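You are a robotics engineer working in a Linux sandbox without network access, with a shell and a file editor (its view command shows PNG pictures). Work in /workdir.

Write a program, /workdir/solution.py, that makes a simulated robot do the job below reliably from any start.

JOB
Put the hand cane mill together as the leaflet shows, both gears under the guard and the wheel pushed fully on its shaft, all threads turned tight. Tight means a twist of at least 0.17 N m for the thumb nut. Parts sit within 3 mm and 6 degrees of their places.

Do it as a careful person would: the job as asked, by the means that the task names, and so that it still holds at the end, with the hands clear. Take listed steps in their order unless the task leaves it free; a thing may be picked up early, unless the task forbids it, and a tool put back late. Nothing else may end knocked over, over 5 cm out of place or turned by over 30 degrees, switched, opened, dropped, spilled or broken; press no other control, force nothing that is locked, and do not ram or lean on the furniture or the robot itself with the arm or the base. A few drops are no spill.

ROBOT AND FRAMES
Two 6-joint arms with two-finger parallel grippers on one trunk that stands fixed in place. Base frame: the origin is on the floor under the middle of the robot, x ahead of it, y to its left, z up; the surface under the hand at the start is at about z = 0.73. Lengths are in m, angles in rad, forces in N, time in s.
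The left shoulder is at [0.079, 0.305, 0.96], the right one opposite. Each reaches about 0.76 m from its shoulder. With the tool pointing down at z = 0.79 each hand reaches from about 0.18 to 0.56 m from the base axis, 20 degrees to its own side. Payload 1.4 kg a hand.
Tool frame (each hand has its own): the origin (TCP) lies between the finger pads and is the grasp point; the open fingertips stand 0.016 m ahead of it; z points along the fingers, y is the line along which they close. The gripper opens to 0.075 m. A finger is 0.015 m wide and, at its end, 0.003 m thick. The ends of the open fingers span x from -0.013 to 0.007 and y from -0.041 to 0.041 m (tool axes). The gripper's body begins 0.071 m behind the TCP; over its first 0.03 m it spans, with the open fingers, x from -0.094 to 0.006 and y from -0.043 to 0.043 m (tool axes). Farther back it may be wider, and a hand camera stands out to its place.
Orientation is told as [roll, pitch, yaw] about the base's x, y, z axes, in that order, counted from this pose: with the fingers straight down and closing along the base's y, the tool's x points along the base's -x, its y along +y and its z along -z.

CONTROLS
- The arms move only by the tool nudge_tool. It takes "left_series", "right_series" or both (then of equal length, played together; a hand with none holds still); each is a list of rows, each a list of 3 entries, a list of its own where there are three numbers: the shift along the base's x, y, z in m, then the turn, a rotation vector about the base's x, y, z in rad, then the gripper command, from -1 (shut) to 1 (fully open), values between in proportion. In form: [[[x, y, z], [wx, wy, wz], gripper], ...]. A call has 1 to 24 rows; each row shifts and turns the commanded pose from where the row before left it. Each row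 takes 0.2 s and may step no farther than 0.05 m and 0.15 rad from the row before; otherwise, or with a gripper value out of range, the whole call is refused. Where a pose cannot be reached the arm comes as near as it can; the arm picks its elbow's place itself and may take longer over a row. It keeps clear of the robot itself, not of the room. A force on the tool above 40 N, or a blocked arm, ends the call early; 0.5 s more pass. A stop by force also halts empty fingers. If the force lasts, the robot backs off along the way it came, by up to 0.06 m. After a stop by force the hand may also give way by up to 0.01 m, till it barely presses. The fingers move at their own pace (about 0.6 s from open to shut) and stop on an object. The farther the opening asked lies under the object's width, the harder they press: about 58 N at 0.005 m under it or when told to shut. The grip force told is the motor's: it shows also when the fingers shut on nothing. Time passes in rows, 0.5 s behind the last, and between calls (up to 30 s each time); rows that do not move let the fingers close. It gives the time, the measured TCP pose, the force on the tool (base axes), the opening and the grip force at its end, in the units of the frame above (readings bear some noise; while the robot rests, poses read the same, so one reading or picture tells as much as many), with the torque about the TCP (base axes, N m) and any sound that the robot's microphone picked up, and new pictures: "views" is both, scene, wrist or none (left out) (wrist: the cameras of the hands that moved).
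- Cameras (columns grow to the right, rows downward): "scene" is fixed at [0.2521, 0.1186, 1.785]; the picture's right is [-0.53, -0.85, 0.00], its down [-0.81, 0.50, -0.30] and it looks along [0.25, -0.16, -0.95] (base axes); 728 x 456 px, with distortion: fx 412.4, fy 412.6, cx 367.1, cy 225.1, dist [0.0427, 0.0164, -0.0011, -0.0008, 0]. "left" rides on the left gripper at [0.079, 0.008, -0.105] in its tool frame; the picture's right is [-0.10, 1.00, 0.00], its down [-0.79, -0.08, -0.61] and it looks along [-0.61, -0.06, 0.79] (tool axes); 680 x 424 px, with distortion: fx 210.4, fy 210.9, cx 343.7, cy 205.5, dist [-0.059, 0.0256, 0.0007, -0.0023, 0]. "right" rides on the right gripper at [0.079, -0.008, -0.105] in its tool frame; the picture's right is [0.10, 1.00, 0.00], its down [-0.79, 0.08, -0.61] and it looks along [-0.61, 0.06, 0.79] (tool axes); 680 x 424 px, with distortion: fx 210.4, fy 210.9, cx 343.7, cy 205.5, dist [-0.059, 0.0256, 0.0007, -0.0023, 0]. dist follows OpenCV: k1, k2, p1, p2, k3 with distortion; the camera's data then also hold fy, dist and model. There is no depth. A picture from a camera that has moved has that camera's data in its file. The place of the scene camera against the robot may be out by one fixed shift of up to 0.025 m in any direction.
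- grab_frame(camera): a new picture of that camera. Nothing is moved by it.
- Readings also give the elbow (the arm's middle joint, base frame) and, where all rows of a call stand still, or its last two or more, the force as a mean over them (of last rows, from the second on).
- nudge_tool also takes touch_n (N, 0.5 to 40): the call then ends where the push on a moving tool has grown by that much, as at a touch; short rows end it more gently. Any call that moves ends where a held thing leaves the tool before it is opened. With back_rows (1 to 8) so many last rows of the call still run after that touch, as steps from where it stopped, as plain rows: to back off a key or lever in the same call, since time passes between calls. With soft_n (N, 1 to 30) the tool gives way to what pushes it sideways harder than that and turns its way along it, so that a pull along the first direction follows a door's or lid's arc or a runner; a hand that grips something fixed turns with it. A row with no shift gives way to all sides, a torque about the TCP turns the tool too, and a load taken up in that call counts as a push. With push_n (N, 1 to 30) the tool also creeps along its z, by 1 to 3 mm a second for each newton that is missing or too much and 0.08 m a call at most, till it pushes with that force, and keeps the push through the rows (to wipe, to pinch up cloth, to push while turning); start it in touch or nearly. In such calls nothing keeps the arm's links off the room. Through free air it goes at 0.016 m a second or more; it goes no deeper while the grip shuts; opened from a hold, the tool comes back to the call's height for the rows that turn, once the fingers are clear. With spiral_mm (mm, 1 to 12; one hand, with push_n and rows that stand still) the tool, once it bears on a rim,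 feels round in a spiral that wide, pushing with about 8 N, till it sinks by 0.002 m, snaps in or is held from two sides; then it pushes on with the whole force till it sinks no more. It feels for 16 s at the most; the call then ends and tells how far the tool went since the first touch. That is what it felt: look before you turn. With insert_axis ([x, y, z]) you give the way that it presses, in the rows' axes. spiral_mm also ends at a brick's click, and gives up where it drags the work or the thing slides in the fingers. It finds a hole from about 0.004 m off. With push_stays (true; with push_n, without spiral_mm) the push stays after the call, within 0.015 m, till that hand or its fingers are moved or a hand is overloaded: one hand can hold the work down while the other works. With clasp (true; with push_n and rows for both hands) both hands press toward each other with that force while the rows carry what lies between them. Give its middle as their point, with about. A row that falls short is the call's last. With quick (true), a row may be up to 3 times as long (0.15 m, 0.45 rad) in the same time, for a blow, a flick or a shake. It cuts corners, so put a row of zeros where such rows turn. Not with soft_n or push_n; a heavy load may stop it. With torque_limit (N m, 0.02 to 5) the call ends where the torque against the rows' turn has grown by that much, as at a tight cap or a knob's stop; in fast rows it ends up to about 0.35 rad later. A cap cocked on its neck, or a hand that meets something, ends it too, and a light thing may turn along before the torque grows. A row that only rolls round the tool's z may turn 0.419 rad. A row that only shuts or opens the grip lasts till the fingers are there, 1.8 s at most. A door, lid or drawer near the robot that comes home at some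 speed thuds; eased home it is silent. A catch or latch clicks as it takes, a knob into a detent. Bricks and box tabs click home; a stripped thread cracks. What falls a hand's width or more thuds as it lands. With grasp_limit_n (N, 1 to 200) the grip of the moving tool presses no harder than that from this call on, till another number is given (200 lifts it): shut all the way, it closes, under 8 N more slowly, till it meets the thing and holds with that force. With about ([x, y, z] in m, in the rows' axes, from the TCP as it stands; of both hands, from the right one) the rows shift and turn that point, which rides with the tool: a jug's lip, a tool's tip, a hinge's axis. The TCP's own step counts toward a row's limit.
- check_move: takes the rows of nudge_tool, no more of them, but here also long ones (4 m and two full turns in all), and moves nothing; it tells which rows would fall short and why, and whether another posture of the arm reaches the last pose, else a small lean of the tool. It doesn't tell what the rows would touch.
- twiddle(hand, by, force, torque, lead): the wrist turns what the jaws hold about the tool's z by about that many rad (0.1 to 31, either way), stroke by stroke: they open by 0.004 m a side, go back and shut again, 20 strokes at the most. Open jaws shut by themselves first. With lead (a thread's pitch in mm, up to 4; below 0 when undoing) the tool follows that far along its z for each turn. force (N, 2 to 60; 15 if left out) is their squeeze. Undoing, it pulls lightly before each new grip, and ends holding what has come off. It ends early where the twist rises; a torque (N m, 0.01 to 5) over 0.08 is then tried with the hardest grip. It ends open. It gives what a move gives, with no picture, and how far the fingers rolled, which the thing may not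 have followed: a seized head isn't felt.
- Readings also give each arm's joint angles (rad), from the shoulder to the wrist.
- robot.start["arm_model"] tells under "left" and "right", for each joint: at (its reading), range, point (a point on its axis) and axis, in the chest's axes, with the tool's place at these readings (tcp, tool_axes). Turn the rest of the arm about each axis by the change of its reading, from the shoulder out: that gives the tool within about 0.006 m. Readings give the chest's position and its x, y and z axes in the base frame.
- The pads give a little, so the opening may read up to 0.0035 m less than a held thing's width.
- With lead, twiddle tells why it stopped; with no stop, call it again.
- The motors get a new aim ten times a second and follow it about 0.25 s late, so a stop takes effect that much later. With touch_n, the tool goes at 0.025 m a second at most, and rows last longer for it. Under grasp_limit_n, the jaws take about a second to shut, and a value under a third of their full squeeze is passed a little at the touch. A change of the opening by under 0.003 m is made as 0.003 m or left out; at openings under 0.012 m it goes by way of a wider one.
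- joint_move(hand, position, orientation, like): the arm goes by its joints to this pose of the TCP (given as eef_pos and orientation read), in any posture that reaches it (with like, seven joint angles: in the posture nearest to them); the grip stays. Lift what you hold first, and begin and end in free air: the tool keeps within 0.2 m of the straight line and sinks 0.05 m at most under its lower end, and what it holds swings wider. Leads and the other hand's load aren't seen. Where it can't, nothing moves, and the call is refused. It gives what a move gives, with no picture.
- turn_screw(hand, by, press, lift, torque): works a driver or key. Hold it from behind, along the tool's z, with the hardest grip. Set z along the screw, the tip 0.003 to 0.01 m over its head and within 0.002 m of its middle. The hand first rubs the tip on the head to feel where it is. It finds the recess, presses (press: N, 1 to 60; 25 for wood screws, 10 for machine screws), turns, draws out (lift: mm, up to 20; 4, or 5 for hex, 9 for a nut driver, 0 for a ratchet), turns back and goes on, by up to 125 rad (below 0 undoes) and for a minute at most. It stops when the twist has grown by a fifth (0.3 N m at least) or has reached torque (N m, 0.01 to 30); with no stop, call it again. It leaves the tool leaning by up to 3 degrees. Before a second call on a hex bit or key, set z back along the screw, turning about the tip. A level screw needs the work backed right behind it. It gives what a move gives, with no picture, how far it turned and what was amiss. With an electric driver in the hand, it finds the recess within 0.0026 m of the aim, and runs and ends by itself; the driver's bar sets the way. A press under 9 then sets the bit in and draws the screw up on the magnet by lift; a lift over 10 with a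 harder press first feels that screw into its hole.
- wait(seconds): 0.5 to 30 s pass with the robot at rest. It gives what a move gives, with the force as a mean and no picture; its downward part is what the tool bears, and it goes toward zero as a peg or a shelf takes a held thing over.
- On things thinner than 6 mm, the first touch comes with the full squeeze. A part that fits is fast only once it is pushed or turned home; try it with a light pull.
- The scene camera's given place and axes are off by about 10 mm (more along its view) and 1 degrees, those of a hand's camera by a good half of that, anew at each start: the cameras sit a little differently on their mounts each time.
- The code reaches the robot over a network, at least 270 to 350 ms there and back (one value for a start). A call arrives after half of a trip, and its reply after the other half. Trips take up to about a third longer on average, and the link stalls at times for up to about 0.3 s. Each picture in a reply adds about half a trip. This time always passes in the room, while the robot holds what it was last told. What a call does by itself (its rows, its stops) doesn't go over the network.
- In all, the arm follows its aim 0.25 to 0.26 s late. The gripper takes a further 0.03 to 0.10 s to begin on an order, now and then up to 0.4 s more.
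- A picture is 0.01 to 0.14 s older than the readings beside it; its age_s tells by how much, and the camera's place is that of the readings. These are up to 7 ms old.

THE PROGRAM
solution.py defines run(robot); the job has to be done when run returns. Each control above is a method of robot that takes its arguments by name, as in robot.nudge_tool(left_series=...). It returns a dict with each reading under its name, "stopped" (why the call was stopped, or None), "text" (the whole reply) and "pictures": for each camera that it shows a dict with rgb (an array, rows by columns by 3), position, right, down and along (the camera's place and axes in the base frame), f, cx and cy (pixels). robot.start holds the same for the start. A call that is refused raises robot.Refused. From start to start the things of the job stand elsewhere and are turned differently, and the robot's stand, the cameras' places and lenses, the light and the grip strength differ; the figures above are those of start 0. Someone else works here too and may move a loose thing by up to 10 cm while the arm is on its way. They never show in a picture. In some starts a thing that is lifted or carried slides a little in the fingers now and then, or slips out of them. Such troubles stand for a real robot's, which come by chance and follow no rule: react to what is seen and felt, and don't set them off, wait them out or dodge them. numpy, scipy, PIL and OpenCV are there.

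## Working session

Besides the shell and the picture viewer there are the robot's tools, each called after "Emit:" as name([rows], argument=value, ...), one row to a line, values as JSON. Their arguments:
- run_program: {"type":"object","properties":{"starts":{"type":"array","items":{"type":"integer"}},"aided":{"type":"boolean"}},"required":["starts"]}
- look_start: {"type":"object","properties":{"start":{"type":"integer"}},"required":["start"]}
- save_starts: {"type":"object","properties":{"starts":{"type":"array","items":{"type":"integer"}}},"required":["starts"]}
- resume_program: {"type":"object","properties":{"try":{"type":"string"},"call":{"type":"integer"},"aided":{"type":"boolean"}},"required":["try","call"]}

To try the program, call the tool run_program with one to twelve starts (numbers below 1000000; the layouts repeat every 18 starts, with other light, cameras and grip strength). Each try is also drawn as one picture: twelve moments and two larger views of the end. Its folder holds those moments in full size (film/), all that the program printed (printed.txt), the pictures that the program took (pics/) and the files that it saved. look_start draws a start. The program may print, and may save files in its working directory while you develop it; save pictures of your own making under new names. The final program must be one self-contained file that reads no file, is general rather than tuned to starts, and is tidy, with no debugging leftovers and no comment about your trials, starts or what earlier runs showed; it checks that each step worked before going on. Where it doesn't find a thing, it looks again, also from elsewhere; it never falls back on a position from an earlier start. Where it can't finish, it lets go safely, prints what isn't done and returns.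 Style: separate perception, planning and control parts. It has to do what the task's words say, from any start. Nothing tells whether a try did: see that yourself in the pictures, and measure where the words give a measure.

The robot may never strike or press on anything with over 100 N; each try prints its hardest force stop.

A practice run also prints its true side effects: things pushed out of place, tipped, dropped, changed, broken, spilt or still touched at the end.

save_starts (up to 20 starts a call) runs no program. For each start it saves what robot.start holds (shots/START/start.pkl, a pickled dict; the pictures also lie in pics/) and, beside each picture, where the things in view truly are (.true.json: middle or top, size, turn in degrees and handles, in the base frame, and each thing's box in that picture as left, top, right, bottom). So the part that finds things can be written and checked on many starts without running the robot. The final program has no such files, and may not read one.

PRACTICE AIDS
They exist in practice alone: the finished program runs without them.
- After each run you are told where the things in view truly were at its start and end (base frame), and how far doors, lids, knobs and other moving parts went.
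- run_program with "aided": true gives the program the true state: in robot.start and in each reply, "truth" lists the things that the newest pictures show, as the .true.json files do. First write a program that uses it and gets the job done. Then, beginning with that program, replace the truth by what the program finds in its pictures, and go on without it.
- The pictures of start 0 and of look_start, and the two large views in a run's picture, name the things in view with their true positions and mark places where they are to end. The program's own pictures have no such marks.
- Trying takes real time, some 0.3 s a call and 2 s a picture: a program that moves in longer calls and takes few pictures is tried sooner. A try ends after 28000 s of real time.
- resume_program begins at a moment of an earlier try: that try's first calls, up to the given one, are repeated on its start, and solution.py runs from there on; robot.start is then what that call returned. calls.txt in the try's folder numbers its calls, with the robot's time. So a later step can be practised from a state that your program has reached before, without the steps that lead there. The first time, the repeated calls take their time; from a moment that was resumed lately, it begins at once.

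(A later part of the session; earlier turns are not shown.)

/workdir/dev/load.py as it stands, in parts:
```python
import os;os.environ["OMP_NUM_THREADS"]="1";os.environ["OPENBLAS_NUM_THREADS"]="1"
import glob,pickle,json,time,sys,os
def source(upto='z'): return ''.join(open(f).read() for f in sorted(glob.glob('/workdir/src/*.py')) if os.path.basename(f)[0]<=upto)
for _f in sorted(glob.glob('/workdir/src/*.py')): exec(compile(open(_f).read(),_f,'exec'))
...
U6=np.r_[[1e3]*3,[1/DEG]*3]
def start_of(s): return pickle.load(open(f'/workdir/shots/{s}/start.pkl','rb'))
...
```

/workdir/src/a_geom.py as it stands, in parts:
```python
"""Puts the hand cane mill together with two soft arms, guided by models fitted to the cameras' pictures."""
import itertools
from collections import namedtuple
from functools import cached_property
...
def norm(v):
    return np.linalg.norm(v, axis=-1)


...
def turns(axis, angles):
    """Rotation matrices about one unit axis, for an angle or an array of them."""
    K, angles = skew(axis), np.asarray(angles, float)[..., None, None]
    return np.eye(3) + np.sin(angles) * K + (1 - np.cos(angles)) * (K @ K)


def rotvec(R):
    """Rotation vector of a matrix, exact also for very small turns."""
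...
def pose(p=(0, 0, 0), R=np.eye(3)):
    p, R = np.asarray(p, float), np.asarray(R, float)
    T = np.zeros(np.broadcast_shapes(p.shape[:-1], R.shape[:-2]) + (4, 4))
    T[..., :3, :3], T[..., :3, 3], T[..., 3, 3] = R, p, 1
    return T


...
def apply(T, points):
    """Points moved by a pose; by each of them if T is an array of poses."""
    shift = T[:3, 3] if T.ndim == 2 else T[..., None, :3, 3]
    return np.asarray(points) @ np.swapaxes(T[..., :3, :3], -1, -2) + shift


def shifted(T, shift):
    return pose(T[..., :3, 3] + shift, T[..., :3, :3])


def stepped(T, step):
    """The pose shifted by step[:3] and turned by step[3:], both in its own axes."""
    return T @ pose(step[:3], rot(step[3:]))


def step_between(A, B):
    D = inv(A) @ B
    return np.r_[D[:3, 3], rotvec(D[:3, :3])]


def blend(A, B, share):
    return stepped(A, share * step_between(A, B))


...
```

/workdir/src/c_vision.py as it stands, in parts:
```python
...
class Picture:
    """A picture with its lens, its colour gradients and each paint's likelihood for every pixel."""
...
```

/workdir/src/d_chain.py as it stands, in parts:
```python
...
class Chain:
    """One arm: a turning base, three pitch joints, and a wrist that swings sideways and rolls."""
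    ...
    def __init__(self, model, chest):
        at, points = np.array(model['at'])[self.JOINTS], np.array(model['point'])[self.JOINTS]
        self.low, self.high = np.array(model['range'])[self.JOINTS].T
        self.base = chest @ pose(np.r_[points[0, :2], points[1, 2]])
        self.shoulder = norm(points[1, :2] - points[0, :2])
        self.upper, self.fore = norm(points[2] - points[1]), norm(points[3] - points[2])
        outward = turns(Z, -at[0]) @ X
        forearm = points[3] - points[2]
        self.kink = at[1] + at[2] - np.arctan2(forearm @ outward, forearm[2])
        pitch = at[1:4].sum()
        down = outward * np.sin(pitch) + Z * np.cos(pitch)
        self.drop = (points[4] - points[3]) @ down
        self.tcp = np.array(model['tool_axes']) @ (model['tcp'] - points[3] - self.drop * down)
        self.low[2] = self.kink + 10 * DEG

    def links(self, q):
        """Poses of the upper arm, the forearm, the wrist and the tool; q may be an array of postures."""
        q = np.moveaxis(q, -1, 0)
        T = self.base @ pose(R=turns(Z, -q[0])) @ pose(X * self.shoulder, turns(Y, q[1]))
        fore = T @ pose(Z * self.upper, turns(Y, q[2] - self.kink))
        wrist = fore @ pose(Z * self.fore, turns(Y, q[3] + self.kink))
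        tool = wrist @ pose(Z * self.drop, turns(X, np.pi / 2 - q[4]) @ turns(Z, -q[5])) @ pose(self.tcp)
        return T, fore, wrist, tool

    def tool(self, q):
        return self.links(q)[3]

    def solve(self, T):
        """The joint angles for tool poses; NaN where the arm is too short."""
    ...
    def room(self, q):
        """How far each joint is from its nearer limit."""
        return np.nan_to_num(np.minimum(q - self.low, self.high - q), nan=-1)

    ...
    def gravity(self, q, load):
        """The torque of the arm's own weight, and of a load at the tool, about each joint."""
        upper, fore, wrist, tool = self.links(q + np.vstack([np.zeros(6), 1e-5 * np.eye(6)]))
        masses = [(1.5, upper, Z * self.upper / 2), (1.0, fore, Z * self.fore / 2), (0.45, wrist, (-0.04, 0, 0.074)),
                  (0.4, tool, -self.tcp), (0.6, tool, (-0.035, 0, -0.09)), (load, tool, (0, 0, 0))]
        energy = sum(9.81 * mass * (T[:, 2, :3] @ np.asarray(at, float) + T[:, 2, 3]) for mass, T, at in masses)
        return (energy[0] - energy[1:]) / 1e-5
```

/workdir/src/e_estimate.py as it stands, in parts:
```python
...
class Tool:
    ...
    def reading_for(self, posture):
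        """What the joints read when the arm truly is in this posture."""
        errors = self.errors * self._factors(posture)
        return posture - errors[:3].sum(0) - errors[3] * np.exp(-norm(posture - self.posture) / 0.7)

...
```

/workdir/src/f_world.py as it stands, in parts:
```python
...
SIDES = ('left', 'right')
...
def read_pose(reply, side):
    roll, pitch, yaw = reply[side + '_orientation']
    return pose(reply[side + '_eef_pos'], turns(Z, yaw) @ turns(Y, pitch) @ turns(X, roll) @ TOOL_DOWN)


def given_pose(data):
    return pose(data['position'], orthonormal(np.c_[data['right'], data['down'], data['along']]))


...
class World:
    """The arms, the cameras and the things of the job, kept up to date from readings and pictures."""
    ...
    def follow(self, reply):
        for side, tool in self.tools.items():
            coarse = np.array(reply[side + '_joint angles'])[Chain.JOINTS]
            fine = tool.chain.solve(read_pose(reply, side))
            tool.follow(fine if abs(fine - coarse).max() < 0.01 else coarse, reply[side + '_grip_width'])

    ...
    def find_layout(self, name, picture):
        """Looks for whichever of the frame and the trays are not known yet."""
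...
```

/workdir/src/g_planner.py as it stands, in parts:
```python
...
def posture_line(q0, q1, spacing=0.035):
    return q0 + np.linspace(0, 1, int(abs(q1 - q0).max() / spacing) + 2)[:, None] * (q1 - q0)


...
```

View /workdir/tmp/b.png

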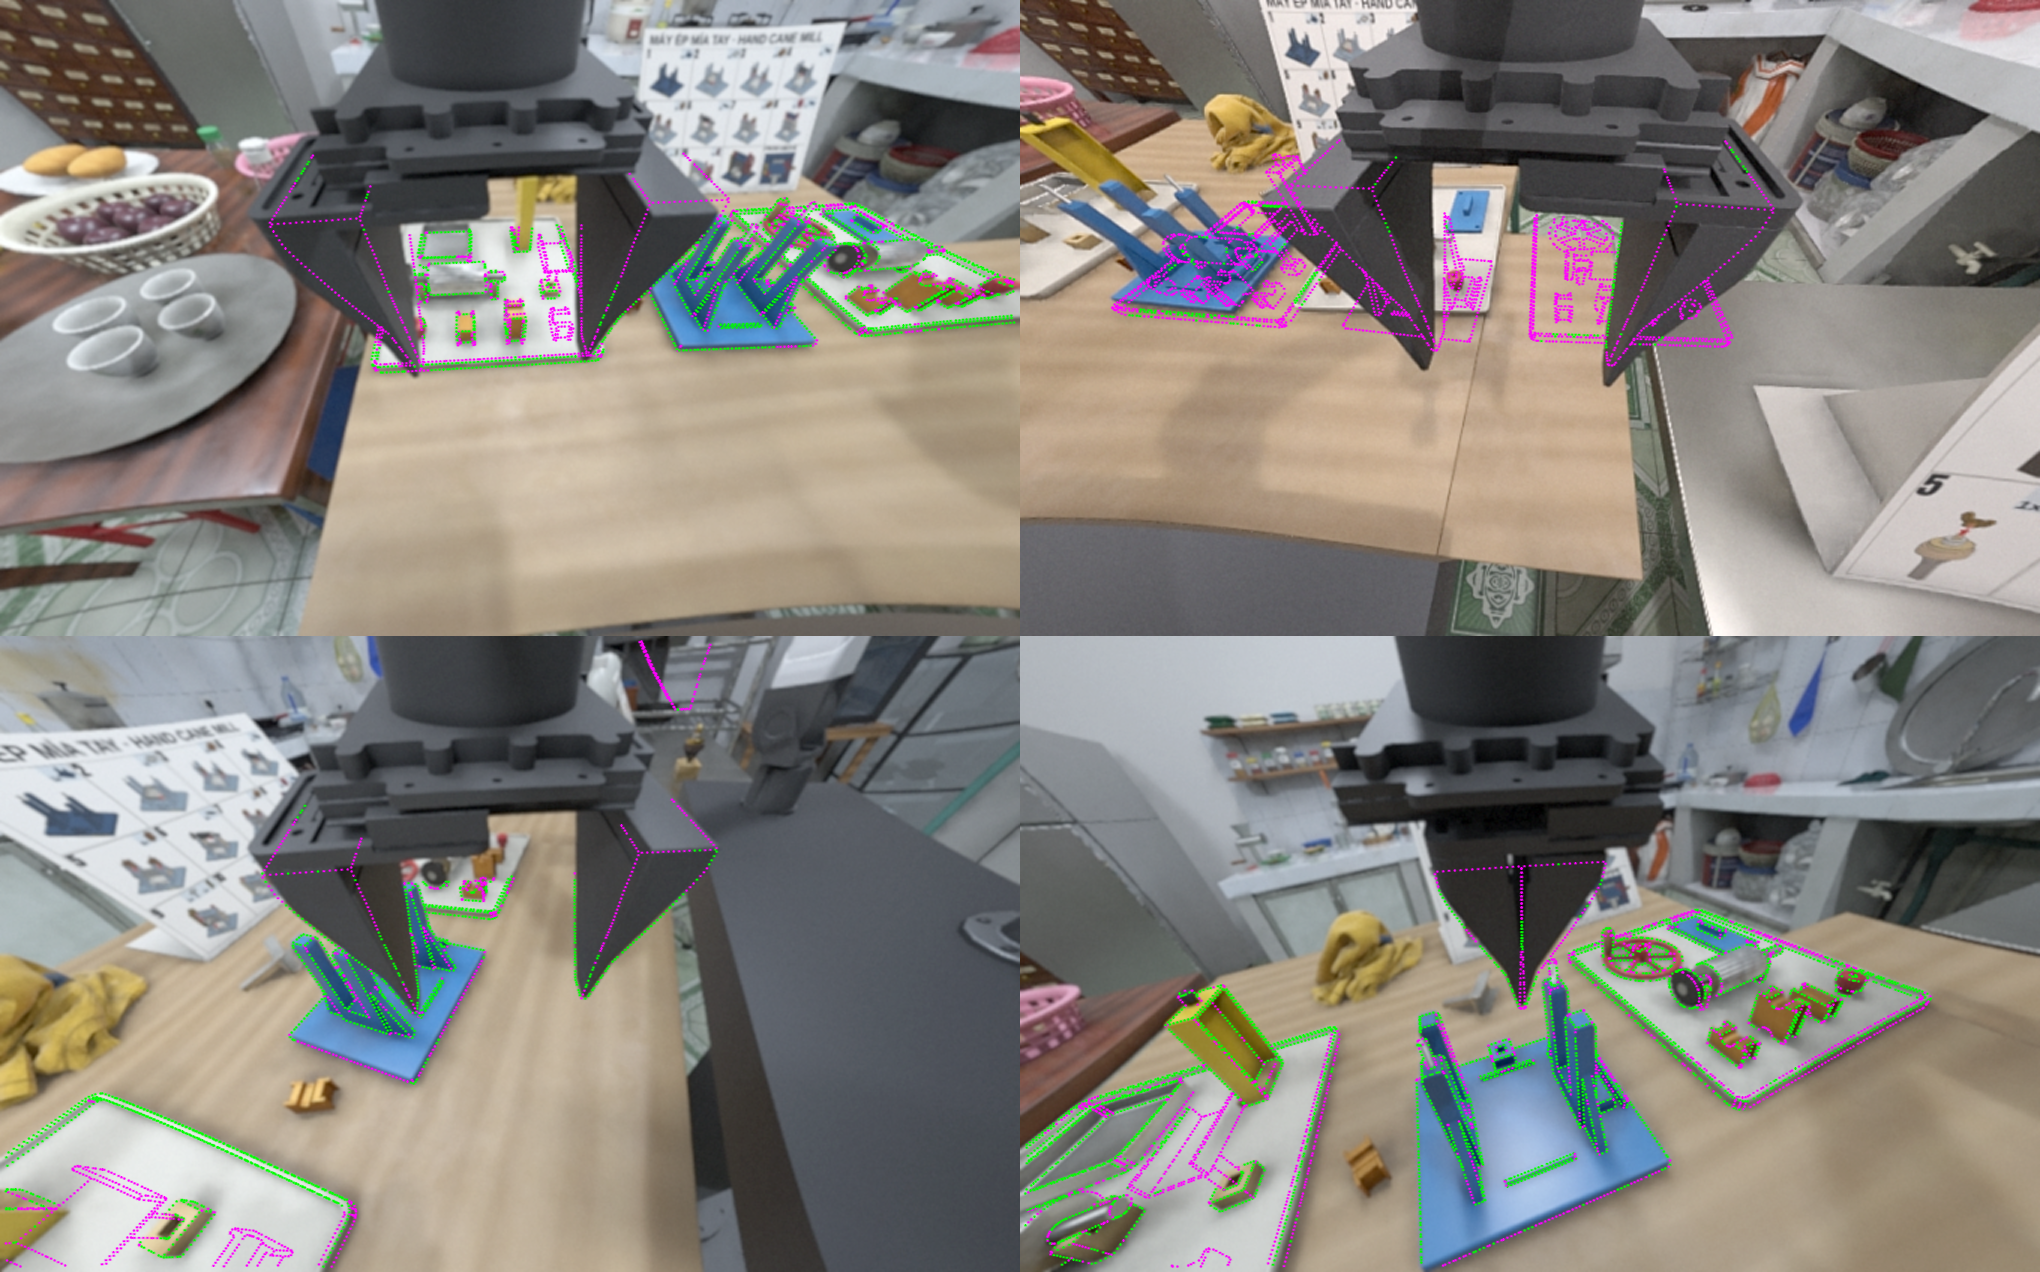

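```bash
cd /workdir; python - <<'EOF'
exec(open('dev/load.py').read())
for s in(12,7,3,0):
  st=start_of(s)
  for side in SIDES:
    m=st['arm_model'][side];ch=Chain(m,pose(st['chest position'],np.array(st['chest axes']).T));q=np.array(st[side+'_joint angles'])[ch.JOINTS]
    print(s,side,q,step_between(ch.tool(q),read_pose(st,side))*U6,ch.tcp*1e3,ch.drop,ch.kink,ch.upper,ch.fore, step_between(read_pose(st,side),given_pose(st['pictures'][side]))*U6)
print(np.array(start_of(12)['arm_model']['right']['axis']),np.array(start_of(12)['arm_model']['left']['axis']))
d=pickle.load(open('runs/005_start12/views.pkl','rb'));print(d['start']['right_joint angles'],start_of(12)['right_joint angles'])
EOF
```

```text
12 left [-0.48  0.08  1.79  1.27  1.58 -0.48] [-0.48  0.21 -0.14 -0.05 -0.01  0.04] [ 44.01   0.05 166.24] 0.07405896933036468 0.24007637006968863 0.26403747840032105 0.2522370710264453 [  80.17    7.94 -104.23  -28.42  -31.35   91.67]
12 right [-0.68  0.07  1.72  1.35  1.58 -0.67] [  -1.04 -362.89   21.17    0.78   -0.07    0.21] [ 44.05  -0.25 166.39] 0.07392235589963544 0.33548724238333727 0.26404327296865565 0.2521850312766402 [  80.09   -8.08 -105.09  -30.54  -27.67   81.08]
7 left [-0.39  0.1   1.69  1.35  1.58 -0.39] [ 0.38 -0.22 -0.63 -0.   -0.01 -0.02] [ 43.96   0.05 166.36] 0.07395862907999398 0.23993991394807734 0.264039466746924 0.2522373683655933 [  78.49    6.92 -103.75  -28.37  -31.38   91.73]
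7 right [0.26 0.2  1.66 1.29 1.56 0.25] [  0.5  165.26  -3.31  -0.82  -0.07  -0.42] [ 44.04   0.05 166.35] 0.07400263419341375 0.23455360155252736 0.2639852647402881 0.2522662482378489 [  78.22   -7.63 -105.21  -30.47  -27.67   81.09]
3 left [-0.39  0.1   1.77  1.27  1.58 -0.39] [-0.27  0.22 -0.13 -0.03 -0.06 -0.02] [ 44.06   0.08 166.36] 0.07395868591706355 0.2401529492995791 0.26397066124855617 0.2522838480759321 [  78.6     7.95 -104.24  -28.46  -31.36   91.82]
3 right [0.27 0.22 1.62 1.3  1.57 0.27] [  0.72 179.78  -2.3   -0.58   0.01  -0.54] [ 44.05   0.05 166.31] 0.07407026918691058 0.23496884238534155 0.2639650545053265 0.2523233639598204 [  79.23   -7.26 -105.14  -30.61  -27.68   81.13]
0 left [-0.24  0.11  1.75  1.28  1.58 -0.23] [ 0.04 -0.13  0.15 -0.03  0.03  0.09] [ 44.02   0.08 166.32] 0.07399684330954709 0.23994777477016926 0.26404681403114866 0.2522188335553077 [  78.79    7.43 -104.04  -28.36  -31.5    91.73]
0 right [-0.04 -0.01  1.88  1.27  1.57 -0.04] [ -0.19 -20.02   0.3   -0.38   0.04  -0.48] [ 44.     0.02 166.36] 0.07400994198425559 0.2401437882244284 0.2640091665075287 0.25221566168658127 [  78.72   -7.27 -105.16  -30.51  -27.8    81.19]
[[ 0.    0.    1.  ]
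 [ 0.63  0.78  0.  ]
 [ 0.    0.    0.  ]
 [ 0.63  0.78  0.  ]
 [ 0.63  0.78  0.  ]
 [-0.78  0.63 -0.  ]
 [-0.   -0.01 -1.  ]] [[ 0.    0.   -1.  ]
 [-0.46  0.89  0.  ]
 [ 0.    0.    0.  ]
 [-0.46  0.89  0.  ]
 [-0.46  0.89  0.  ]
 [ 0.89  0.46  0.  ]
 [-0.   -0.01  1.  ]]
[-0.675, 0.065, 0.0, 1.721, 1.354, 1.578, -0.674] [-0.675, 0.065, 0.0, 1.721, 1.354, 1.578, -0.674]
```

```bash
cd /workdir; python - <<'EOF'
p='/workdir/src/d_chain.py';s=open(p).read()
s=s.replace('''        at, points = np.array(model['at'])[self.JOINTS], np.array(model['point'])[self.JOINTS]
        self.low, self.high = np.array(model['range'])[self.JOINTS].T
''','''        self.mirrored = model['axis'][0][2] > 0
        at, points = self.posture(model['at']), np.array(model['point'])[self.JOINTS]
        self.low, self.high = np.sort([self.posture(limits) for limits in np.transpose(model['range'])], axis=0)
''')
s=s.replace('''    def links(self''','''    def posture(self, readings):
        """The joint angles, counted alike for both arms."""
        q = np.array(readings)[self.JOINTS]
        return q * [-1, 1, 1, 1, -1, -1] + [0, 0, 0, 0, np.pi, 0] if self.mirrored else q

    def links(self''')
open(p,'w').write(s)
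p='/workdir/src/f_world.py';s=open(p).read()
s=s.replace("np.array(reply[side + '_joint angles'])[Chain.JOINTS]","tool.chain.posture(reply[side + '_joint angles'])")
open(p,'w').write(s)
EOF
python - <<'EOF'
exec(open('/workdir/dev/load.py').read())
d=pickle.load(open('/workdir/runs/005_start12/views.pkl','rb'));st=d['start']
ch=Chain(st['arm_model']['right'],pose(st['chest position'],np.array(st['chest axes']).T));print(ch.low/DEG,ch.high/DEG)
E=np.array([ch.posture(v['read']['right_joint angles'])-ch.solve(read_pose(v['read'],'right')) for v in d['log']]);print(E.mean(0)*1e3,E.std(0)*1e3,abs(E).max(0)*1e3)
EOF
(python tmp/t2.py 005_start7 tmp/a.png > tmp/o1 2>&1 &  python tmp/t2.py 005_start12 tmp/b.png > tmp/o2 2>&1; wait); cat tmp/o1|cut -c1-170; head -8 tmp/o2; tail -41 tmp/o2
```

```text
[-173.    -88.     23.74  -88.      2.   -118.  ] [148. 118. 175.  88. 178. 118.]
[ 0.64 -0.79  2.2  -1.35  0.11  0.33] [0.67 0.83 1.04 1.19 0.96 1.02] [1.52 2.64 5.31 4.19 2.26 3.05]
[False, False, False] [-9.13 -1.28 -0.02  0.    0.    0.17]
0 left 0.6s cam [ 0.9  0.5 -4.5  1.3 -0.5  0.3] F [-4.1 -3.1  0.   0.   0.   0.4] le416:67 fr477:62 ri383:68 sh100:67 ge25:65 ju141:72
1 right 0.5s cam [ 1.4  3.1 -5.4 -0.3  0.9  1.4] F [-5.8 -3.3 -0.  -0.   0.   0.2] ri472:69 fr361:62 le395:63 lo87:67 to0:0 ha164:71
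2 scene 0.2s cam [-0.7 -1.9  2.4 -0.1  0.1 -0. ] F [-5.7 -3.5 -0.  -0.   0.   0.2] le508:75 ri386:79 fr552:68 lo87:63 ge105:66 sh124:62
3 left 0.3s cam [ 1.5 -1.7 -0.8  0.1 -0.   0.6] F [-6.8 -4.6 -0.1 -0.   0.   0.2] fr509:66 le444:76 ri387:64 sh178:60 ge118:69 fe127:28
4 left 0.2s cam [-1.9  1.4  2.9  0.5  0.4  0.3] F [-3.9 -1.6 -0.2 -0.  -0.   0.2] fr501:65 ri387:63 lo97:59 ha100:61 to73:71 le227:66
5 left 0.1s cam [-1.9  0.3 -0.7  0.5 -0.3 -0.4] F [-3.1 -1.5 -0.2 -0.  -0.   0.3] le449:64 sh177:69 ju185:69 ge189:55 fe200:14 do150:64
6 left 0.2s cam [-0.6  0.7  0.3  0.1  0.4  0.5] F [-3.4 -1.4 -0.2 -0.  -0.   0.3] fr563:69 ri440:67 lo111:66 le256:64 ha100:65 to73:70
12 left 0.2s cam [-0.1  0.1 -0.2  0.1  0.2  0.2] F [-3.9 -1.6 -0.3 -0.  -0.   0.3] fr534:67 ri468:68 ge250:71 lo126:63 fe239:22 le396:65
18 left 0.2s cam [ 0.2  0.5 -0.5 -0.  -0.   0.1] F [-4.2 -2.  -0.3 -0.1 -0.   0.4] fr463:68 ri189:64 lo24:65 ha66:42 to0:0 do0:0
24 left 0.2s cam [-0.4 -1.1  0.5 -0.1  0.1  0.4] F [-4.4 -2.  -0.3 -0.1 -0.   0.3] fr543:69 ri499:67 le473:65 lo182:65 ge194:66 fe199:20
30 left 0.2s cam [-0.4 -1.   0.2  0.   0.1  0.5] F [-4.5 -2.  -0.3 -0.1 -0.   0.3] fr539:68 ri519:61 le457:66 lo157:63 ge199:66 fe233:20
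36 left 0.2s cam [ 0.1 -0.7 -1.1  0.3  0.1  0.1] F [-4.5 -2.1 -0.3 -0.1 -0.   0.3] fr418:68 ri201:59 lo76:59 ha27:48 to25:59 fe100:18
42 right 0.2s cam [-0.8  0.3 -0.1  0.1  0.1 -0.1] F [-5.2 -1.3 -0.4 -0.1 -0.   0.5] fr425:75 le329:63 ri393:74 lo203:61 ha209:61 ge104:56
48 right 0.2s cam [0.4 0.6 1.4 0.  0.2 0.1] F [-5.5 -1.1 -0.3 -0.1 -0.   0.5] fr418:72 le196:67 ge138:54 sh16:37 fe0:0 ju35:83
54 right 0.2s cam [-0.5  0.  -0.6  0.1 -0.2 -0.1] F [-5.7 -1.1 -0.3 -0.1 -0.   0.5] fr479:64 le363:69 ri404:74 ha360:73 ge0:0 sh81:62
60 right 0.2s cam [ 0.1 -0.8 -1.2  0.2 -0.1  0.1] F [-5.6 -1.4 -0.2 -0.1 -0.   0.5] fr428:69 le226:56 ge38:65 sh51:58 fe60:45 ju29:60
66 right 0.2s cam [-0.4 -0.1  0.1  0.  -0.2 -0. ] F [-5.5 -1.5 -0.2 -0.1  0.   0.4] fr460:71 le429:68 ge33:43 ha445:74 sh85:68 fe116:25
72 right 0.2s cam [-0.   0.1 -0.4  0.1 -0.  -0. ] F [-5.5 -1.6 -0.2 -0.1  0.   0.4] fr435:64 le222:63 ge78:59 sh0:0 fe21:13 ju18:52
78 left 0.2s cam [-0.7 -0.2  0.1  0.2 -0.1  0.2] F [-5.3 -1.7 -0.2 -0.1  0.   0.4] fr476:67 ri179:64 lo97:65 le385:63 ha133:67 to0:0
84 left 0.2s cam [-0.2  0.1  0.  -0.1  0.1 -0.1] F [-5.2 -1.7 -0.2 -0.1  0.   0.4] fr418:66 ri543:63 le456:59 lo164:68 ge108:57 sh130:63
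90 right 0.2s cam [-0.  -0.   0.3 -0.  -0.1  0. ] F [-5.2 -1.6 -0.2 -0.1  0.   0.4] fr392:68 le157:64 ri422:71 ge0:0 lo182:67 ha380:72
left tray1 81 [0.48 0.6  0.65 0.75]
frame0 83 [0.38 0.63 0.68 0.72]
right tray2 78 [0.57 0.61 0.68 0.78]
short roller7 49 [0.55 0.6  0.65 0.7 ]
gear guard9 63 [0.43 0.52 0.64 0.7 ]
juice pan8 49 [0.5  0.6  0.67 0.73]
long roller15 55 [0.55 0.59 0.65 0.72]
hand wheel17 66 [0.42 0.57 0.68 0.74]
double bearing4 52 [0.27 0.46 0.59 0.7 ]
top plate16 49 [0.5  0.65 0.75 0.79]
half bearing5 39 [0.38 0.5  0.61 0.7 ]
half bearing3 55 [0.   0.   0.01 0.05]
thumb nut6 25 [0.59 0.63 0.78 0.81]
double bearing12 47 [0.39 0.48 0.6  0.7 ]
half bearing11 59 [0.35 0.5  0.62 0.7 ]
feed chute10 62 [0.12 0.16 0.28 0.47]
half bearing13 35 [0.36 0.46 0.63 0.72]
thumb nut14 26 [0.6  0.66 0.76 0.82]
[[-0.2  -0.02  0.01  1.04  0.82 -0.87]
 [ 0.    0.03  0.04  0.14  0.15  0.01]
 [ 0.   -0.    0.    0.03  0.15  0.17]
 [ 0.01  0.    0.   -0.    0.01  0.  ]] [  75.26    5.57 -103.53]
[[ 0.05 -0.51  0.26  0.07  1.07 -0.45]
 [ 0.    0.04  0.03  0.26  0.2   0.01]
 [ 0.   -0.08  0.03  0.    0.17  0.11]
 [ 0.01  0.05  0.07  0.09 -0.25 -0.13]] [  76.31   -8.31 -110.82]
half bearing [0. 0. 0. 0. 0. 0.]
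double bearing [-0.1   0.29  0.01  0.04 -0.19 -0.24]
half bearing [-0.26 -0.2  -0.01  0.37 -0.28  0.04]
thumb nut [-0.4   0.1   0.09 -0.15  0.05  0.17]
short roller [-0.15  1.64 -0.22  0.27  0.42  0.66]
juice pan [-0.11  0.06  0.31  0.36 -1.46 -0.71]
gear guard [ 0.    0.37  0.41  0.39 -0.13  0.18]
feed chute [ 1.05 -2.32 -0.7   1.45 -3.64  3.16]
half bearing [0.07 0.36 0.41 0.24 0.02 0.12]
double bearing [ 0.26  0.33  0.25 -0.02  0.03  0.64]
half bearing [ 0.3  -0.16 -0.2   0.44  0.24 -0.23]
thumb nut [ 0.76  0.08  0.17 -0.09 -0.3   1.62]
long roller [ 0.58  1.23 -0.22  0.35 -0.57 -0.17]
top plate [-0.53 -1.39 -0.12  0.25  0.21 -0.11]
hand wheel [-0.05 -0.3  -0.77  0.52  0.01 -0.09]
[False, False, False] [ -0.63 -16.2   -0.01  -0.    -0.    -0.19]
0 left 0.5s cam [-2.9  4.  -3.1 -2.1 -0.8 -1.5] F [-2.3 -0.7 -0.  -0.  -0.   0.3] le317:56 fr440:61 ri387:65 sh56:65 ge20:52 fe83:28
1 right 0.5s cam [ 6.3  1.4 -2.1  2.1 -0.1  1.4] F [-7.   6.4 -0.  -0.   0.  -0.8] ri230:62 fr466:63 lo15:65 le256:68 to35:71 ha0:0
2 scene 0.2s cam [-6.5  0.9  3.1  0.   0.3  0.1] F [-6.8  6.4 -0.  -0.  -0.  -0.8] ri588:74 le507:68 fr488:66 lo130:69 ge98:68 to125:79
3 left 0.3s cam [-0.5 -1.2 -3.7  0.4 -0.   0.4] F [-7.9  5.6 -0.1 -0.  -0.  -0.9] le363:66 fr440:68 ri179:65 fe150:13 ge126:78 sh243:63
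4 left 0.2s cam [-1.8  1.9  2.   0.5 -0.   0.2] F [-10.8   2.7  -0.2  -0.   -0.   -1. ] fr432:62 ri219:58 lo61:44 ha37:42 to18:42 le170:75
5 left 0.2s cam [-0.5  0.5  0.   0.4  0.2 -0. ] F [-11.4   2.   -0.2  -0.    0.   -1. ] fr334:59 ri88:66 lo0:0 le457:75 fe176:14 ha0:0
6 left 0.2s cam [-1.8  0.4  0.9  0.4  0.   0.2] F [-11.3   0.9  -0.3  -0.    0.   -0.9] fr507:66 ri366:64 lo103:57 le273:52 ha49:53 to18:40
left tray1 73 [0.5  0.57 0.63 0.71]
frame0 80 [0.33 0.6  0.67 0.73]
right tray2 75 [0.54 0.59 0.67 0.78]
short roller7 41 [0.32 0.51 0.6  0.67]
feed chute10 54 [0.04 0.11 0.23 0.5 ]
long roller15 54 [0.44 0.52 0.63 0.71]
juice pan8 46 [0.47 0.53 0.64 0.7 ]
hand wheel17 59 [0.41 0.49 0.65 0.71]
double bearing4 41 [0.35 0.42 0.56 0.64]
top plate16 40 [0.42 0.54 0.72 0.8 ]
half bearing5 28 [0.38 0.42 0.53 0.65]
half bearing3 46 [0.   0.   0.01 0.12]
double bearing12 39 [0.08 0.39 0.54 0.66]
half bearing11 47 [0.28 0.41 0.52 0.63]
half bearing13 29 [0.37 0.43 0.54 0.68]
gear guard9 50 [0.08 0.47 0.59 0.68]
thumb nut14 23 [0.39 0.55 0.72 0.83]
thumb nut6 16 [0.53 0.64 0.71 0.79]
[[ 0.61  0.07 -0.1  -0.42 -2.06 -0.25]
 [ 0.    0.03 -0.02  0.12  0.15  0.01]
 [ 0.    0.01 -0.01  0.03  0.05  0.12]
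 [ 0.    0.    0.    0.    0.01  0.  ]] [  79.01    5.48 -113.79]
[[ 1.22 -0.2   0.15  2.59 -1.25  0.01]
 [ 0.    0.02  0.01  0.26  0.17  0.01]
 [ 0.   -0.03  0.02  0.08  0.13  0.21]
 [-0.15 -0.05 -0.01  0.14 -0.07 -0.17]] [  70.69   -9.4  -104.72]
half bearing [0. 0. 0. 0. 0. 0.]
double bearing [-0.24  0.73 -0.02  0.19 -0.14 -0.79]
half bearing [-0.24 -0.53  0.11  0.78 -0.69  0.58]
thumb nut [-0.36  0.33 -0.12 -0.31  0.1  -0.28]
short roller [-0.09  1.83 -0.32  0.21  0.61  0.79]
juice pan [-0.   -0.63  0.13 -0.44 -1.11  0.15]
gear guard [-0.04  0.03  0.7   0.25 -0.21  0.63]
feed chute [-0.86  7.79 -0.   -1.51 -1.03 -3.7 ]
half bearing [0.18 0.58 0.53 0.2  0.05 0.03]
double bearing [0.42 0.68 0.3  0.06 0.16 0.41]
half bearing [ 0.47 -0.68 -0.02  0.86  0.64 -0.39]
thumb nut [ 0.95  0.51 -0.1  -0.16 -0.02  0.03]
long roller [ 0.49  1.51 -0.22  0.1  -0.63 -0.28]
top plate [ 0.07 -1.42 -0.04  0.39  0.11 -0.07]
hand wheel [ 0.34 -0.65 -0.33  0.43 -0.31  0.1 ]
```

```bash
cd /workdir; sed -i 's/abs(fine - coarse).max() < 0.01 /abs(fine - coarse).max() < 0.03 /' src/f_world.py
cat > src/h_arm.py <<'EOF'


# ======================================================================================
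# Control: moving one arm
# ======================================================================================
class Trouble(Exception):
    """A step did not go as planned."""


class Arm:
    """Drives one arm to true poses, leading its soft joints by what they sag, stick and give under a load."""
    STIFFNESS = np.array([80, 80, 80, 20, 20, 20.0])
    LEVERS = np.array([0.4, 0.45, 0.35, 0.25, 0.2, 0.12])

    def __init__(self, robot, world, side):
        self.robot, self.world, self.side = robot, world, side
        self.tool = world.tools[side]
        self.chain, self.home = self.tool.chain, self.tool.q
        self.reply, self.grip, self.aim = robot.start, 1.0, self.tool.q
        self.traits = np.c_[np.zeros(6), np.array([0.1, 0.2, 0.2, 0.3, 0.3, 0.3]) * DEG, 1 / self.STIFFNESS]
        self.doubts = np.array([np.diag([0.4 * DEG, 0.1 * DEG, 0.2 / k]) ** 2 for k in self.STIFFNESS])

    def call(self, control, **arguments):
        self.reply = getattr(self.robot, control)(**arguments)
        self.world.follow(self.reply)
        return self.reply

    def _factors(self, q, direction):
        return np.c_[np.ones(6), direction, self.chain.gravity(q, self.tool.load) - self.chain.gravity(q, 0)]

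    def _learn(self, travel, direction):
        """Updates each joint's sag, friction and give from how far it has stopped short of its aim."""
        self.doubts[:, 0, 0] += (0.03 * DEG) ** 2 + (0.2 * DEG) ** 2 * min(travel, 1.0)
        h = self._factors(self.tool.q, direction)
        cross = np.einsum('jab,jb->ja', self.doubts, h)
        gain = cross * (abs(direction) / ((cross * h).sum(1) + (0.04 * DEG) ** 2))[:, None]
        self.traits += gain * (self.aim - self.tool.q - (self.traits * h).sum(1))[:, None]
        self.traits[:, 1] = np.clip(self.traits[:, 1], 0, 0.7 * DEG)
        self.doubts -= gain[:, :, None] * cross[:, None, :]

    def send(self, aims, **options):
        """Plays joint aims, one a row; raises Trouble if the robot stops short."""
        for i in range(0, len(aims), 24):
            poses = self.chain.tool(np.array([self.aim] + list(aims[i:i + 24])))
            rows = [[(B[:3, 3] - A[:3, 3]).tolist(), rotvec(B[:3, :3] @ A[:3, :3].T).tolist(), self.grip]
                    for A, B in zip(poses, poses[1:])]
            reply = self.call('nudge_tool', **{self.side + '_series': rows}, **options)
            self.aim = aims[i + len(rows) - 1]
            if reply['stopped'] or 'now the measured' in reply['text']:
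                self.resume()
                raise Trouble(f'the {self.side} arm stopped: {reply["stopped"]}')

    def resume(self):
        """Goes on from where the arm is, after the robot itself has moved or stopped it."""
        self.aim = self.tool.q
        self.doubts[:, 0, 0] += (0.4 * DEG) ** 2

    def _paced(self, path, pace):
        """The path, cut into rows of at most pace metres that begin and end gently."""
        path = np.vstack([path[:1]] + [posture_line(a, b, 0.02)[1:] for a, b in zip(path, path[1:])])
        poses = self.chain.tool(path)
        turn = norm((poses[1:, :3, :3] - poses[:-1, :3, :3]).reshape(-1, 9)) / 2 ** 0.5
        length = np.maximum(norm(np.diff(poses[:, :3, 3], axis=0)) / pace, turn / min(0.11, 6 * pace))
        time = np.r_[0, np.cumsum(length + 1e-9)]
        share = np.ones(int(time[-1]) + (3 if time[-1] > 1.5 else 1))
        share[[0, -1]] = 0.35
        return np.array([np.interp(np.r_[0, np.cumsum(share)] / share.sum() * time[-1], time, q) for q in path.T]).T

    def move(self, postures, pace=0.035, free=True, **options):
        """Moves through true postures. Only a move through free air teaches how the joints lag."""
        path = self._paced(np.array([self.tool.q] + [self.tool.reading_for(q) for q in postures]), pace)
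        lead, direction, mark, aims = self.aim - self.tool.q, np.zeros(6), path[0], []
        for q, ahead in zip(path[1:], np.vstack([path[2:], path[-1:]])):
            moving = abs(ahead - mark) * self.LEVERS > 0.15 * MM
            direction, mark = np.where(moving, np.sign(ahead - mark), direction), np.where(moving, q, mark)
            wanted = (self.traits * self._factors(q, direction)).sum(1)
            lead = np.where(direction == 0, lead, lead + np.clip(wanted - lead, -0.012, 0.012))
            aims.append(q + lead)
        aims.append(path[-1] + np.where(direction == 0, lead, wanted))
        self.send(self._bridged(aims), **options)
        if free:
            self._learn(norm(path[-1] - path[0]), direction)

    def _bridged(self, aims):
        """The aims, with more rows wherever a step would be too long."""
        rows = [self.aim]
        for aim in aims:
            step = step_between(*self.chain.tool(np.array([rows[-1], aim])))
            count = int(max(norm(step[:3]) / 0.046, norm(step[3:]) / 0.14)) + 1
            rows += list(np.linspace(rows[-1], aim, count + 1)[1:])
        return rows[1:]

    def glide(self, poses, pace=0.012, free=True, **options):
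        """Moves the tool along straight lines through the poses."""
        path = []
        for A, B in zip([self.tool.pose] + list(poses), poses):
            step = step_between(A, B)
            count = int(max(norm(step[:3]) / 0.008, norm(step[3:]) / 0.05)) + 1
            path += [blend(A, B, k / count) for k in range(1, count + 1)]
        postures = self.chain.solve(np.array(path))
        if self.chain.room(postures).min() < 1.5 * DEG or abs(np.diff(postures, axis=0)).max(initial=0) > 0.5:
            raise Trouble(f'the {self.side} arm cannot reach there')
        self.move(postures, pace, free, **options)

    def miss(self, T, point=(0, 0, 0)):
        """How far a point of the tool is from where it would be at T, with a little added for the turn."""
        return norm(apply(T, point) - apply(self.tool.pose, point)) + 0.04 * norm(step_between(T, self.tool.pose)[3:])

    def settle(self, T, tolerance=1.0 * MM, point=(0, 0, 0)):
        for _ in range(5):
            if self.miss(T, point) < tolerance:
                break
            self.glide([T])

    def open(self, width):
        self.grip = float(np.clip(2 * width / FULL_OPENING - 1, -1, 1))
        self.send([self.aim] * 2)

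    def look(self, bodies=None):
        picture = Picture(self.robot.grab_frame(camera=self.side)['pictures'][self.side])
        return picture, self.world.look(self.side, picture, bodies)
EOF
cat > dev/build.py <<'EOF'
import sys,glob
s=''.join(open(f).read() for f in sorted(glob.glob('/workdir/src/*.py')))
for f in sys.argv[1:]: s+='\n\n'+open(f).read()
s=s.replace('import itertools\n','import os;os.environ["OMP_NUM_THREADS"]="1";os.environ["OPENBLAS_NUM_THREADS"]="1"\nimport itertools\n',1) if len(sys.argv)>1 else s
compile(s,'solution.py','exec');open('/workdir/solution.py','w').write(s);print(s.count('\n'),'lines')
EOF
cat > dev/ex5.py <<'EOF'
import pickle,time,os
def run(robot):
    np.set_printoptions(precision=2,suppress=True,linewidth=170)
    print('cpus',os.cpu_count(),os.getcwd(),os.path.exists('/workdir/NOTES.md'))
    st=robot.start;w=World(st);w.find_layout('scene',Picture(st['pictures']['scene']))
    for s in SIDES: w.look(s,Picture(st['pictures'][s]))
    log=[];rng=np.random.default_rng(1)
    for side,sg in(('left',1),('right',-1)):
        a=Arm(robot,w,side)
        def rec(tag,T=None): log.append(dict(side=side,tag=tag,aim=a.aim,q=a.tool.q,pose=a.tool.pose,T=T,traits=a.traits.copy(),F=a.reply[side+'_ft_force'],M=a.reply[side+'_torque'],text=a.reply['text'],clock=a.reply['clock']))
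        a.open(0.04)
        for x,y,az,tilt in((.33,.2,-20,0),(.3,.0,-50,30)):
            R=turns(Z,az*sg*DEG)@turns(Y,-tilt*DEG)@TOOL_DOWN
            for z in(.92,.84,.79):
                T=pose((x,y*sg,z),R);a.glide([T],0.03);a.look()
            for k in range(5):
                T=stepped(pose((x,y*sg,.78),R),rng.standard_normal(6)*np.r_[[.0015]*3,[.01]*3]*(3 if k==0 else 1));m=[]
                for i in range(4): a.glide([T]);rec('servo',T);m.append(a.miss(T))
                if k in(0,3):print(side,'miss',np.array(m)*1e3)
            a.open(0);T=pose((x,y*sg,.755),R);a.settle(T,.0004);a.look();a.settle(T,.0004)
            for k in range(11):
                a.glide([shifted(T,-Z*.003*(k+1))],free=False) if k<2 else a.send([a.chain.solve(shifted(a.chain.tool(a.aim),-Z*.0025))]*2);rec('press')
            a.glide([shifted(T,Z*.05)]);a.open(.04)
        a.glide([shifted(T,Z*.2)],.03);a.move([a.home])
    pickle.dump(log,open('log.pkl','wb'))
EOF
python dev/build.py dev/ex5.py
```

```text
1641 lines
```

Emit:
run_program(starts=[7,12])

```text
start 7: the program crashed; ended at 139 s after 99 calls; force stops 1, the hardest at 43 N; side effects: none; picture: runs/007_start7/film.png
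truly, at the start (base frame, m): cane mill frame middle [0.501, 0.013, 0.809], turned -75.0 degrees; juice pan middle [0.635, 0.405, 0.746], turned -90.0 degrees; half bearing middle [0.468, 0.167, 0.742], turned -62.0 degrees; double bearing middle [0.442, 0.305, 0.759], turned -90.0 degrees; half bearing middle [0.442, 0.37, 0.748], turned -90.0 degrees; half bearing middle [0.442, -0.186, 0.748], turned -89.0 degrees; double bearing middle [0.443, -0.251, 0.759], turned -89.0 degrees; half bearing middle [0.444, -0.316, 0.748], turned -89.0 degrees; short roller middle [0.521, 0.386, 0.767], turned 180.0 degrees; long roller middle [0.522, -0.278, 0.767], turned -179.0 degrees; gear guard middle [0.65, 0.268, 0.808], turned -90.0 degrees; mill top plate middle [0.638, -0.368, 0.747], turned 1.0 degrees; hand wheel middle [0.64, -0.225, 0.765], turned 61.0 degrees; feed chute middle [0.584, 0.227, 0.752], turned 96.0 degrees; thumb nut middle [0.442, 0.435, 0.749], turned -90.0 degrees; thumb nut middle [0.445, -0.381, 0.749], turned -89.0 degrees
truly, at the end (base frame, m): cane mill frame middle [0.501, 0.013, 0.809], turned -75.0 degrees; juice pan middle [0.635, 0.405, 0.746], turned -90.0 degrees; half bearing middle [0.468, 0.167, 0.742], turned -62.0 degrees; double bearing middle [0.442, 0.305, 0.759], turned -90.0 degrees; half bearing middle [0.442, 0.37, 0.748], turned -90.0 degrees; half bearing middle [0.442, -0.186, 0.748], turned -89.0 degrees; double bearing middle [0.443, -0.251, 0.759], turned -89.0 degrees; half bearing middle [0.444, -0.316, 0.748], turned -89.0 degrees; short roller middle [0.521, 0.386, 0.767], turned 180.0 degrees; long roller middle [0.522, -0.278, 0.767], turned -179.0 degrees; gear guard middle [0.65, 0.268, 0.808],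 turned -90.0 degrees; mill top plate middle [0.638, -0.368, 0.747], turned 1.0 degrees; hand wheel middle [0.64, -0.225, 0.765], turned 61.0 degrees; feed chute middle [0.584, 0.227, 0.752], turned 96.0 degrees; thumb nut middle [0.442, 0.435, 0.749], turned -90.0 degrees; thumb nut middle [0.445, -0.381, 0.749], turned -89.0 degrees
cpus 2 /workdir/runs/007_start7 True
left miss [1.9  1.46 0.61 1.81]
left miss [1.   0.59 0.8  0.87]
left miss [1.01 1.11 1.17 0.47]
left miss [1.05 1.34 0.37 0.51]
Traceback (most recent call last):
  File "solution.py", line 1638, in run
    a.glide([shifted(T,-Z*.003*(k+1))],free=False) if k<2 else a.send([a.chain.solve(shifted(a.chain.tool(a.aim),-Z*.0025))]*2);rec('press')
                                                               ~~~~~~^^^^^^^^^^^^^^^^^^^^^^^^^^^^^^^^^^^^^^^^^^^^^^^^^^^^^^^^^^
  File "solution.py", line 1544, in send
    raise Trouble(f'the {self.side} arm stopped: {reply["stopped"]}')
<run_path>.Trouble: the left arm stopped: stopped in row 2 (left hand): the force on the tool passed its limit at 43 N (the readings are from after the stop); the commanded pose is now the measured one

start 12: the program crashed; ended at 140 s after 98 calls; force stops 1, the hardest at 41 N; side effects: none; picture: runs/007_start12/film.png
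truly, at the start (base frame, m): cane mill frame middle [0.505, 0.08, 0.809], turned 88.0 degrees; juice pan middle [0.662, 0.502, 0.746], turned -90.0 degrees; half bearing middle [0.515, 0.226, 0.742], turned 114.0 degrees; double bearing middle [0.47, 0.402, 0.759], turned -90.0 degrees; half bearing middle [0.469, 0.467, 0.748], turned -90.0 degrees; half bearing middle [0.487, -0.154, 0.748], turned -87.0 degrees; double bearing middle [0.49, -0.219, 0.759], turned -87.0 degrees; half bearing middle [0.494, -0.284, 0.748], turned -87.0 degrees; short roller middle [0.548, 0.483, 0.767], turned -180.0 degrees; long roller middle [0.57, -0.243, 0.767], turned -177.0 degrees; gear guard middle [0.678, 0.366, 0.808], turned -90.0 degrees; mill top plate middle [0.689, -0.329, 0.747], turned 3.0 degrees; hand wheel middle [0.687, -0.186, 0.765], turned 63.0 degrees; feed chute middle [0.721, 0.094, 0.743], turned -118.0 degrees; thumb nut middle [0.469, 0.532, 0.749], turned -90.0 degrees; thumb nut middle [0.497, -0.349, 0.749], turned -87.0 degrees
truly, at the end (base frame, m): cane mill frame middle [0.505, 0.08, 0.809], turned 88.0 degrees; juice pan middle [0.662, 0.502, 0.746], turned -90.0 degrees; half bearing middle [0.515, 0.226, 0.742], turned 114.0 degrees; double bearing middle [0.47, 0.402, 0.759], turned -90.0 degrees; half bearing middle [0.469, 0.467, 0.748], turned -90.0 degrees; half bearing middle [0.487, -0.154, 0.748], turned -87.0 degrees; double bearing middle [0.49, -0.219, 0.759], turned -87.0 degrees; half bearing middle [0.494, -0.284, 0.748], turned -87.0 degrees; short roller middle [0.548, 0.483, 0.767], turned -180.0 degrees; long roller middle [0.57, -0.243, 0.767], turned -177.0 degrees; gear guard middle [0.678, 0.366, 0.808],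 turned -90.0 degrees; mill top plate middle [0.689, -0.329, 0.747], turned 3.0 degrees; hand wheel middle [0.687, -0.186, 0.765], turned 63.0 degrees; feed chute middle [0.721, 0.094, 0.743], turned -118.0 degrees; thumb nut middle [0.469, 0.532, 0.749], turned -90.0 degrees; thumb nut middle [0.497, -0.349, 0.749], turned -87.0 degrees
cpus 2 /workdir/runs/007_start12 True
left miss [1.   0.78 0.93 1.15]
left miss [1.   1.07 0.6  0.37]
left miss [1.21 0.96 0.74 0.32]
left miss [0.99 0.42 0.64 1.09]
Traceback (most recent call last):
  File "solution.py", line 1638, in run
    a.glide([shifted(T,-Z*.003*(k+1))],free=False) if k<2 else a.send([a.chain.solve(shifted(a.chain.tool(a.aim),-Z*.0025))]*2);rec('press')
                                                               ~~~~~~^^^^^^^^^^^^^^^^^^^^^^^^^^^^^^^^^^^^^^^^^^^^^^^^^^^^^^^^^^
  File "solution.py", line 1544, in send
    raise Trouble(f'the {self.side} arm stopped: {reply["stopped"]}')
<run_path>.Trouble: the left arm stopped: stopped in row 2 (left hand): the force on the tool passed its limit at 41 N (the readings are from after the stop); the commanded pose is now the measured one
```

```bash
cd /workdir; cat > dev/ex6.py <<'EOF'
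import pickle,time,os
def run(robot):
    log=[]
    try: go(robot,log)
    finally: pickle.dump(log,open('log.pkl','wb'))
def go(robot,log):
    np.set_printoptions(precision=2,suppress=True,linewidth=170)
    st=robot.start;w=World(st);w.find_layout('scene',Picture(st['pictures']['scene']))
    for s in SIDES: w.look(s,Picture(st['pictures'][s]))
    for side,sg in(('left',1),):
        a=Arm(robot,w,side)
        def rec(tag,T=None): log.append(dict(side=side,tag=tag,aim=a.aim,q=a.tool.q,raw=a.chain.posture(a.reply[side+'_joint angles']),pose=a.tool.pose,T=T,traits=a.traits.copy(),F=a.reply[side+'_ft_force'],M=a.reply[side+'_torque'],text=a.reply['text'],clock=a.reply['clock']))
        a.open(0.04)
        for x,y,az,tilt in((.33,.2,-20,0),(.3,.0,-50,30)):
            R=turns(Z,az*sg*DEG)@turns(Y,-tilt*DEG)@TOOL_DOWN
            for z in(.92,.84,.79):
                T=pose((x,y*sg,z),R);a.glide([T],0.03);a.look()
            if tilt==0:
                for d in [.002]*7+[0,0]+[-.002]*10+[0,0]+[.012,0,0,-.012,0,.004,0,-.008,0,0]:
                    a.send([a.aim+d]);rec('step')
            a.open(0);T=pose((x,y*sg,.755),R);a.settle(T,.0004);a.look();a.settle(T,.0004)
            try:
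              for k in range(11):
                a.glide([shifted(T,-Z*.003*(k+1))],free=False) if k<2 else a.send([a.chain.solve(shifted(a.chain.tool(a.aim),-Z*.0025))]*2);rec('press')
                if a.reply[side+'_ft_force'][2]>25: break
            except Trouble as e: print(e)
            a.glide([shifted(T,Z*.05)]);a.open(.04)
        a.glide([shifted(T,Z*.2)],.03);a.move([a.home])
EOF
python dev/build.py dev/ex6.py
```

```text
1644 lines
```

Emit:
run_program(starts=[7], aided=true)

```text
start 7: the program ran to its end; ended at 126 s after 89 calls; force stops 0; side effects: none; picture: runs/008_start7/film.png
truly, at the start (base frame, m): cane mill frame middle [0.501, 0.013, 0.809], turned -75.0 degrees; juice pan middle [0.635, 0.405, 0.746], turned -90.0 degrees; half bearing middle [0.468, 0.167, 0.742], turned -62.0 degrees; double bearing middle [0.442, 0.305, 0.759], turned -90.0 degrees; half bearing middle [0.442, 0.37, 0.748], turned -90.0 degrees; half bearing middle [0.442, -0.186, 0.748], turned -89.0 degrees; double bearing middle [0.443, -0.251, 0.759], turned -89.0 degrees; half bearing middle [0.444, -0.316, 0.748], turned -89.0 degrees; short roller middle [0.521, 0.386, 0.767], turned 180.0 degrees; long roller middle [0.522, -0.278, 0.767], turned -179.0 degrees; gear guard middle [0.65, 0.268, 0.808], turned -90.0 degrees; mill top plate middle [0.638, -0.368, 0.747], turned 1.0 degrees; hand wheel middle [0.64, -0.225, 0.765], turned 61.0 degrees; feed chute middle [0.584, 0.227, 0.752], turned 96.0 degrees; thumb nut middle [0.442, 0.435, 0.749], turned -90.0 degrees; thumb nut middle [0.445, -0.381, 0.749], turned -89.0 degrees
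truly, at the end (base frame, m): cane mill frame middle [0.501, 0.013, 0.809], turned -75.0 degrees; juice pan middle [0.635, 0.405, 0.746], turned -90.0 degrees; half bearing middle [0.468, 0.167, 0.742], turned -62.0 degrees; double bearing middle [0.442, 0.305, 0.759], turned -90.0 degrees; half bearing middle [0.442, 0.37, 0.748], turned -90.0 degrees; half bearing middle [0.442, -0.186, 0.748], turned -89.0 degrees; double bearing middle [0.443, -0.251, 0.759], turned -89.0 degrees; half bearing middle [0.444, -0.316, 0.748], turned -89.0 degrees; short roller middle [0.521, 0.386, 0.767], turned 180.0 degrees; long roller middle [0.522, -0.278, 0.767], turned -179.0 degrees; gear guard middle [0.65, 0.268, 0.808], turned -90.0 degrees; mill top plate middle [0.638, -0.368, 0.747], turned 1.0 degrees; hand wheel middle [0.64, -0.225, 0.765], turned 61.0 degrees; feed chute middle [0.584, 0.227, 0.752], turned 96.0 degrees; thumb nut middle [0.442, 0.435, 0.749], turned -90.0 degrees; thumb nut middle [0.445, -0.381, 0.749], turned -89.0 degrees
```

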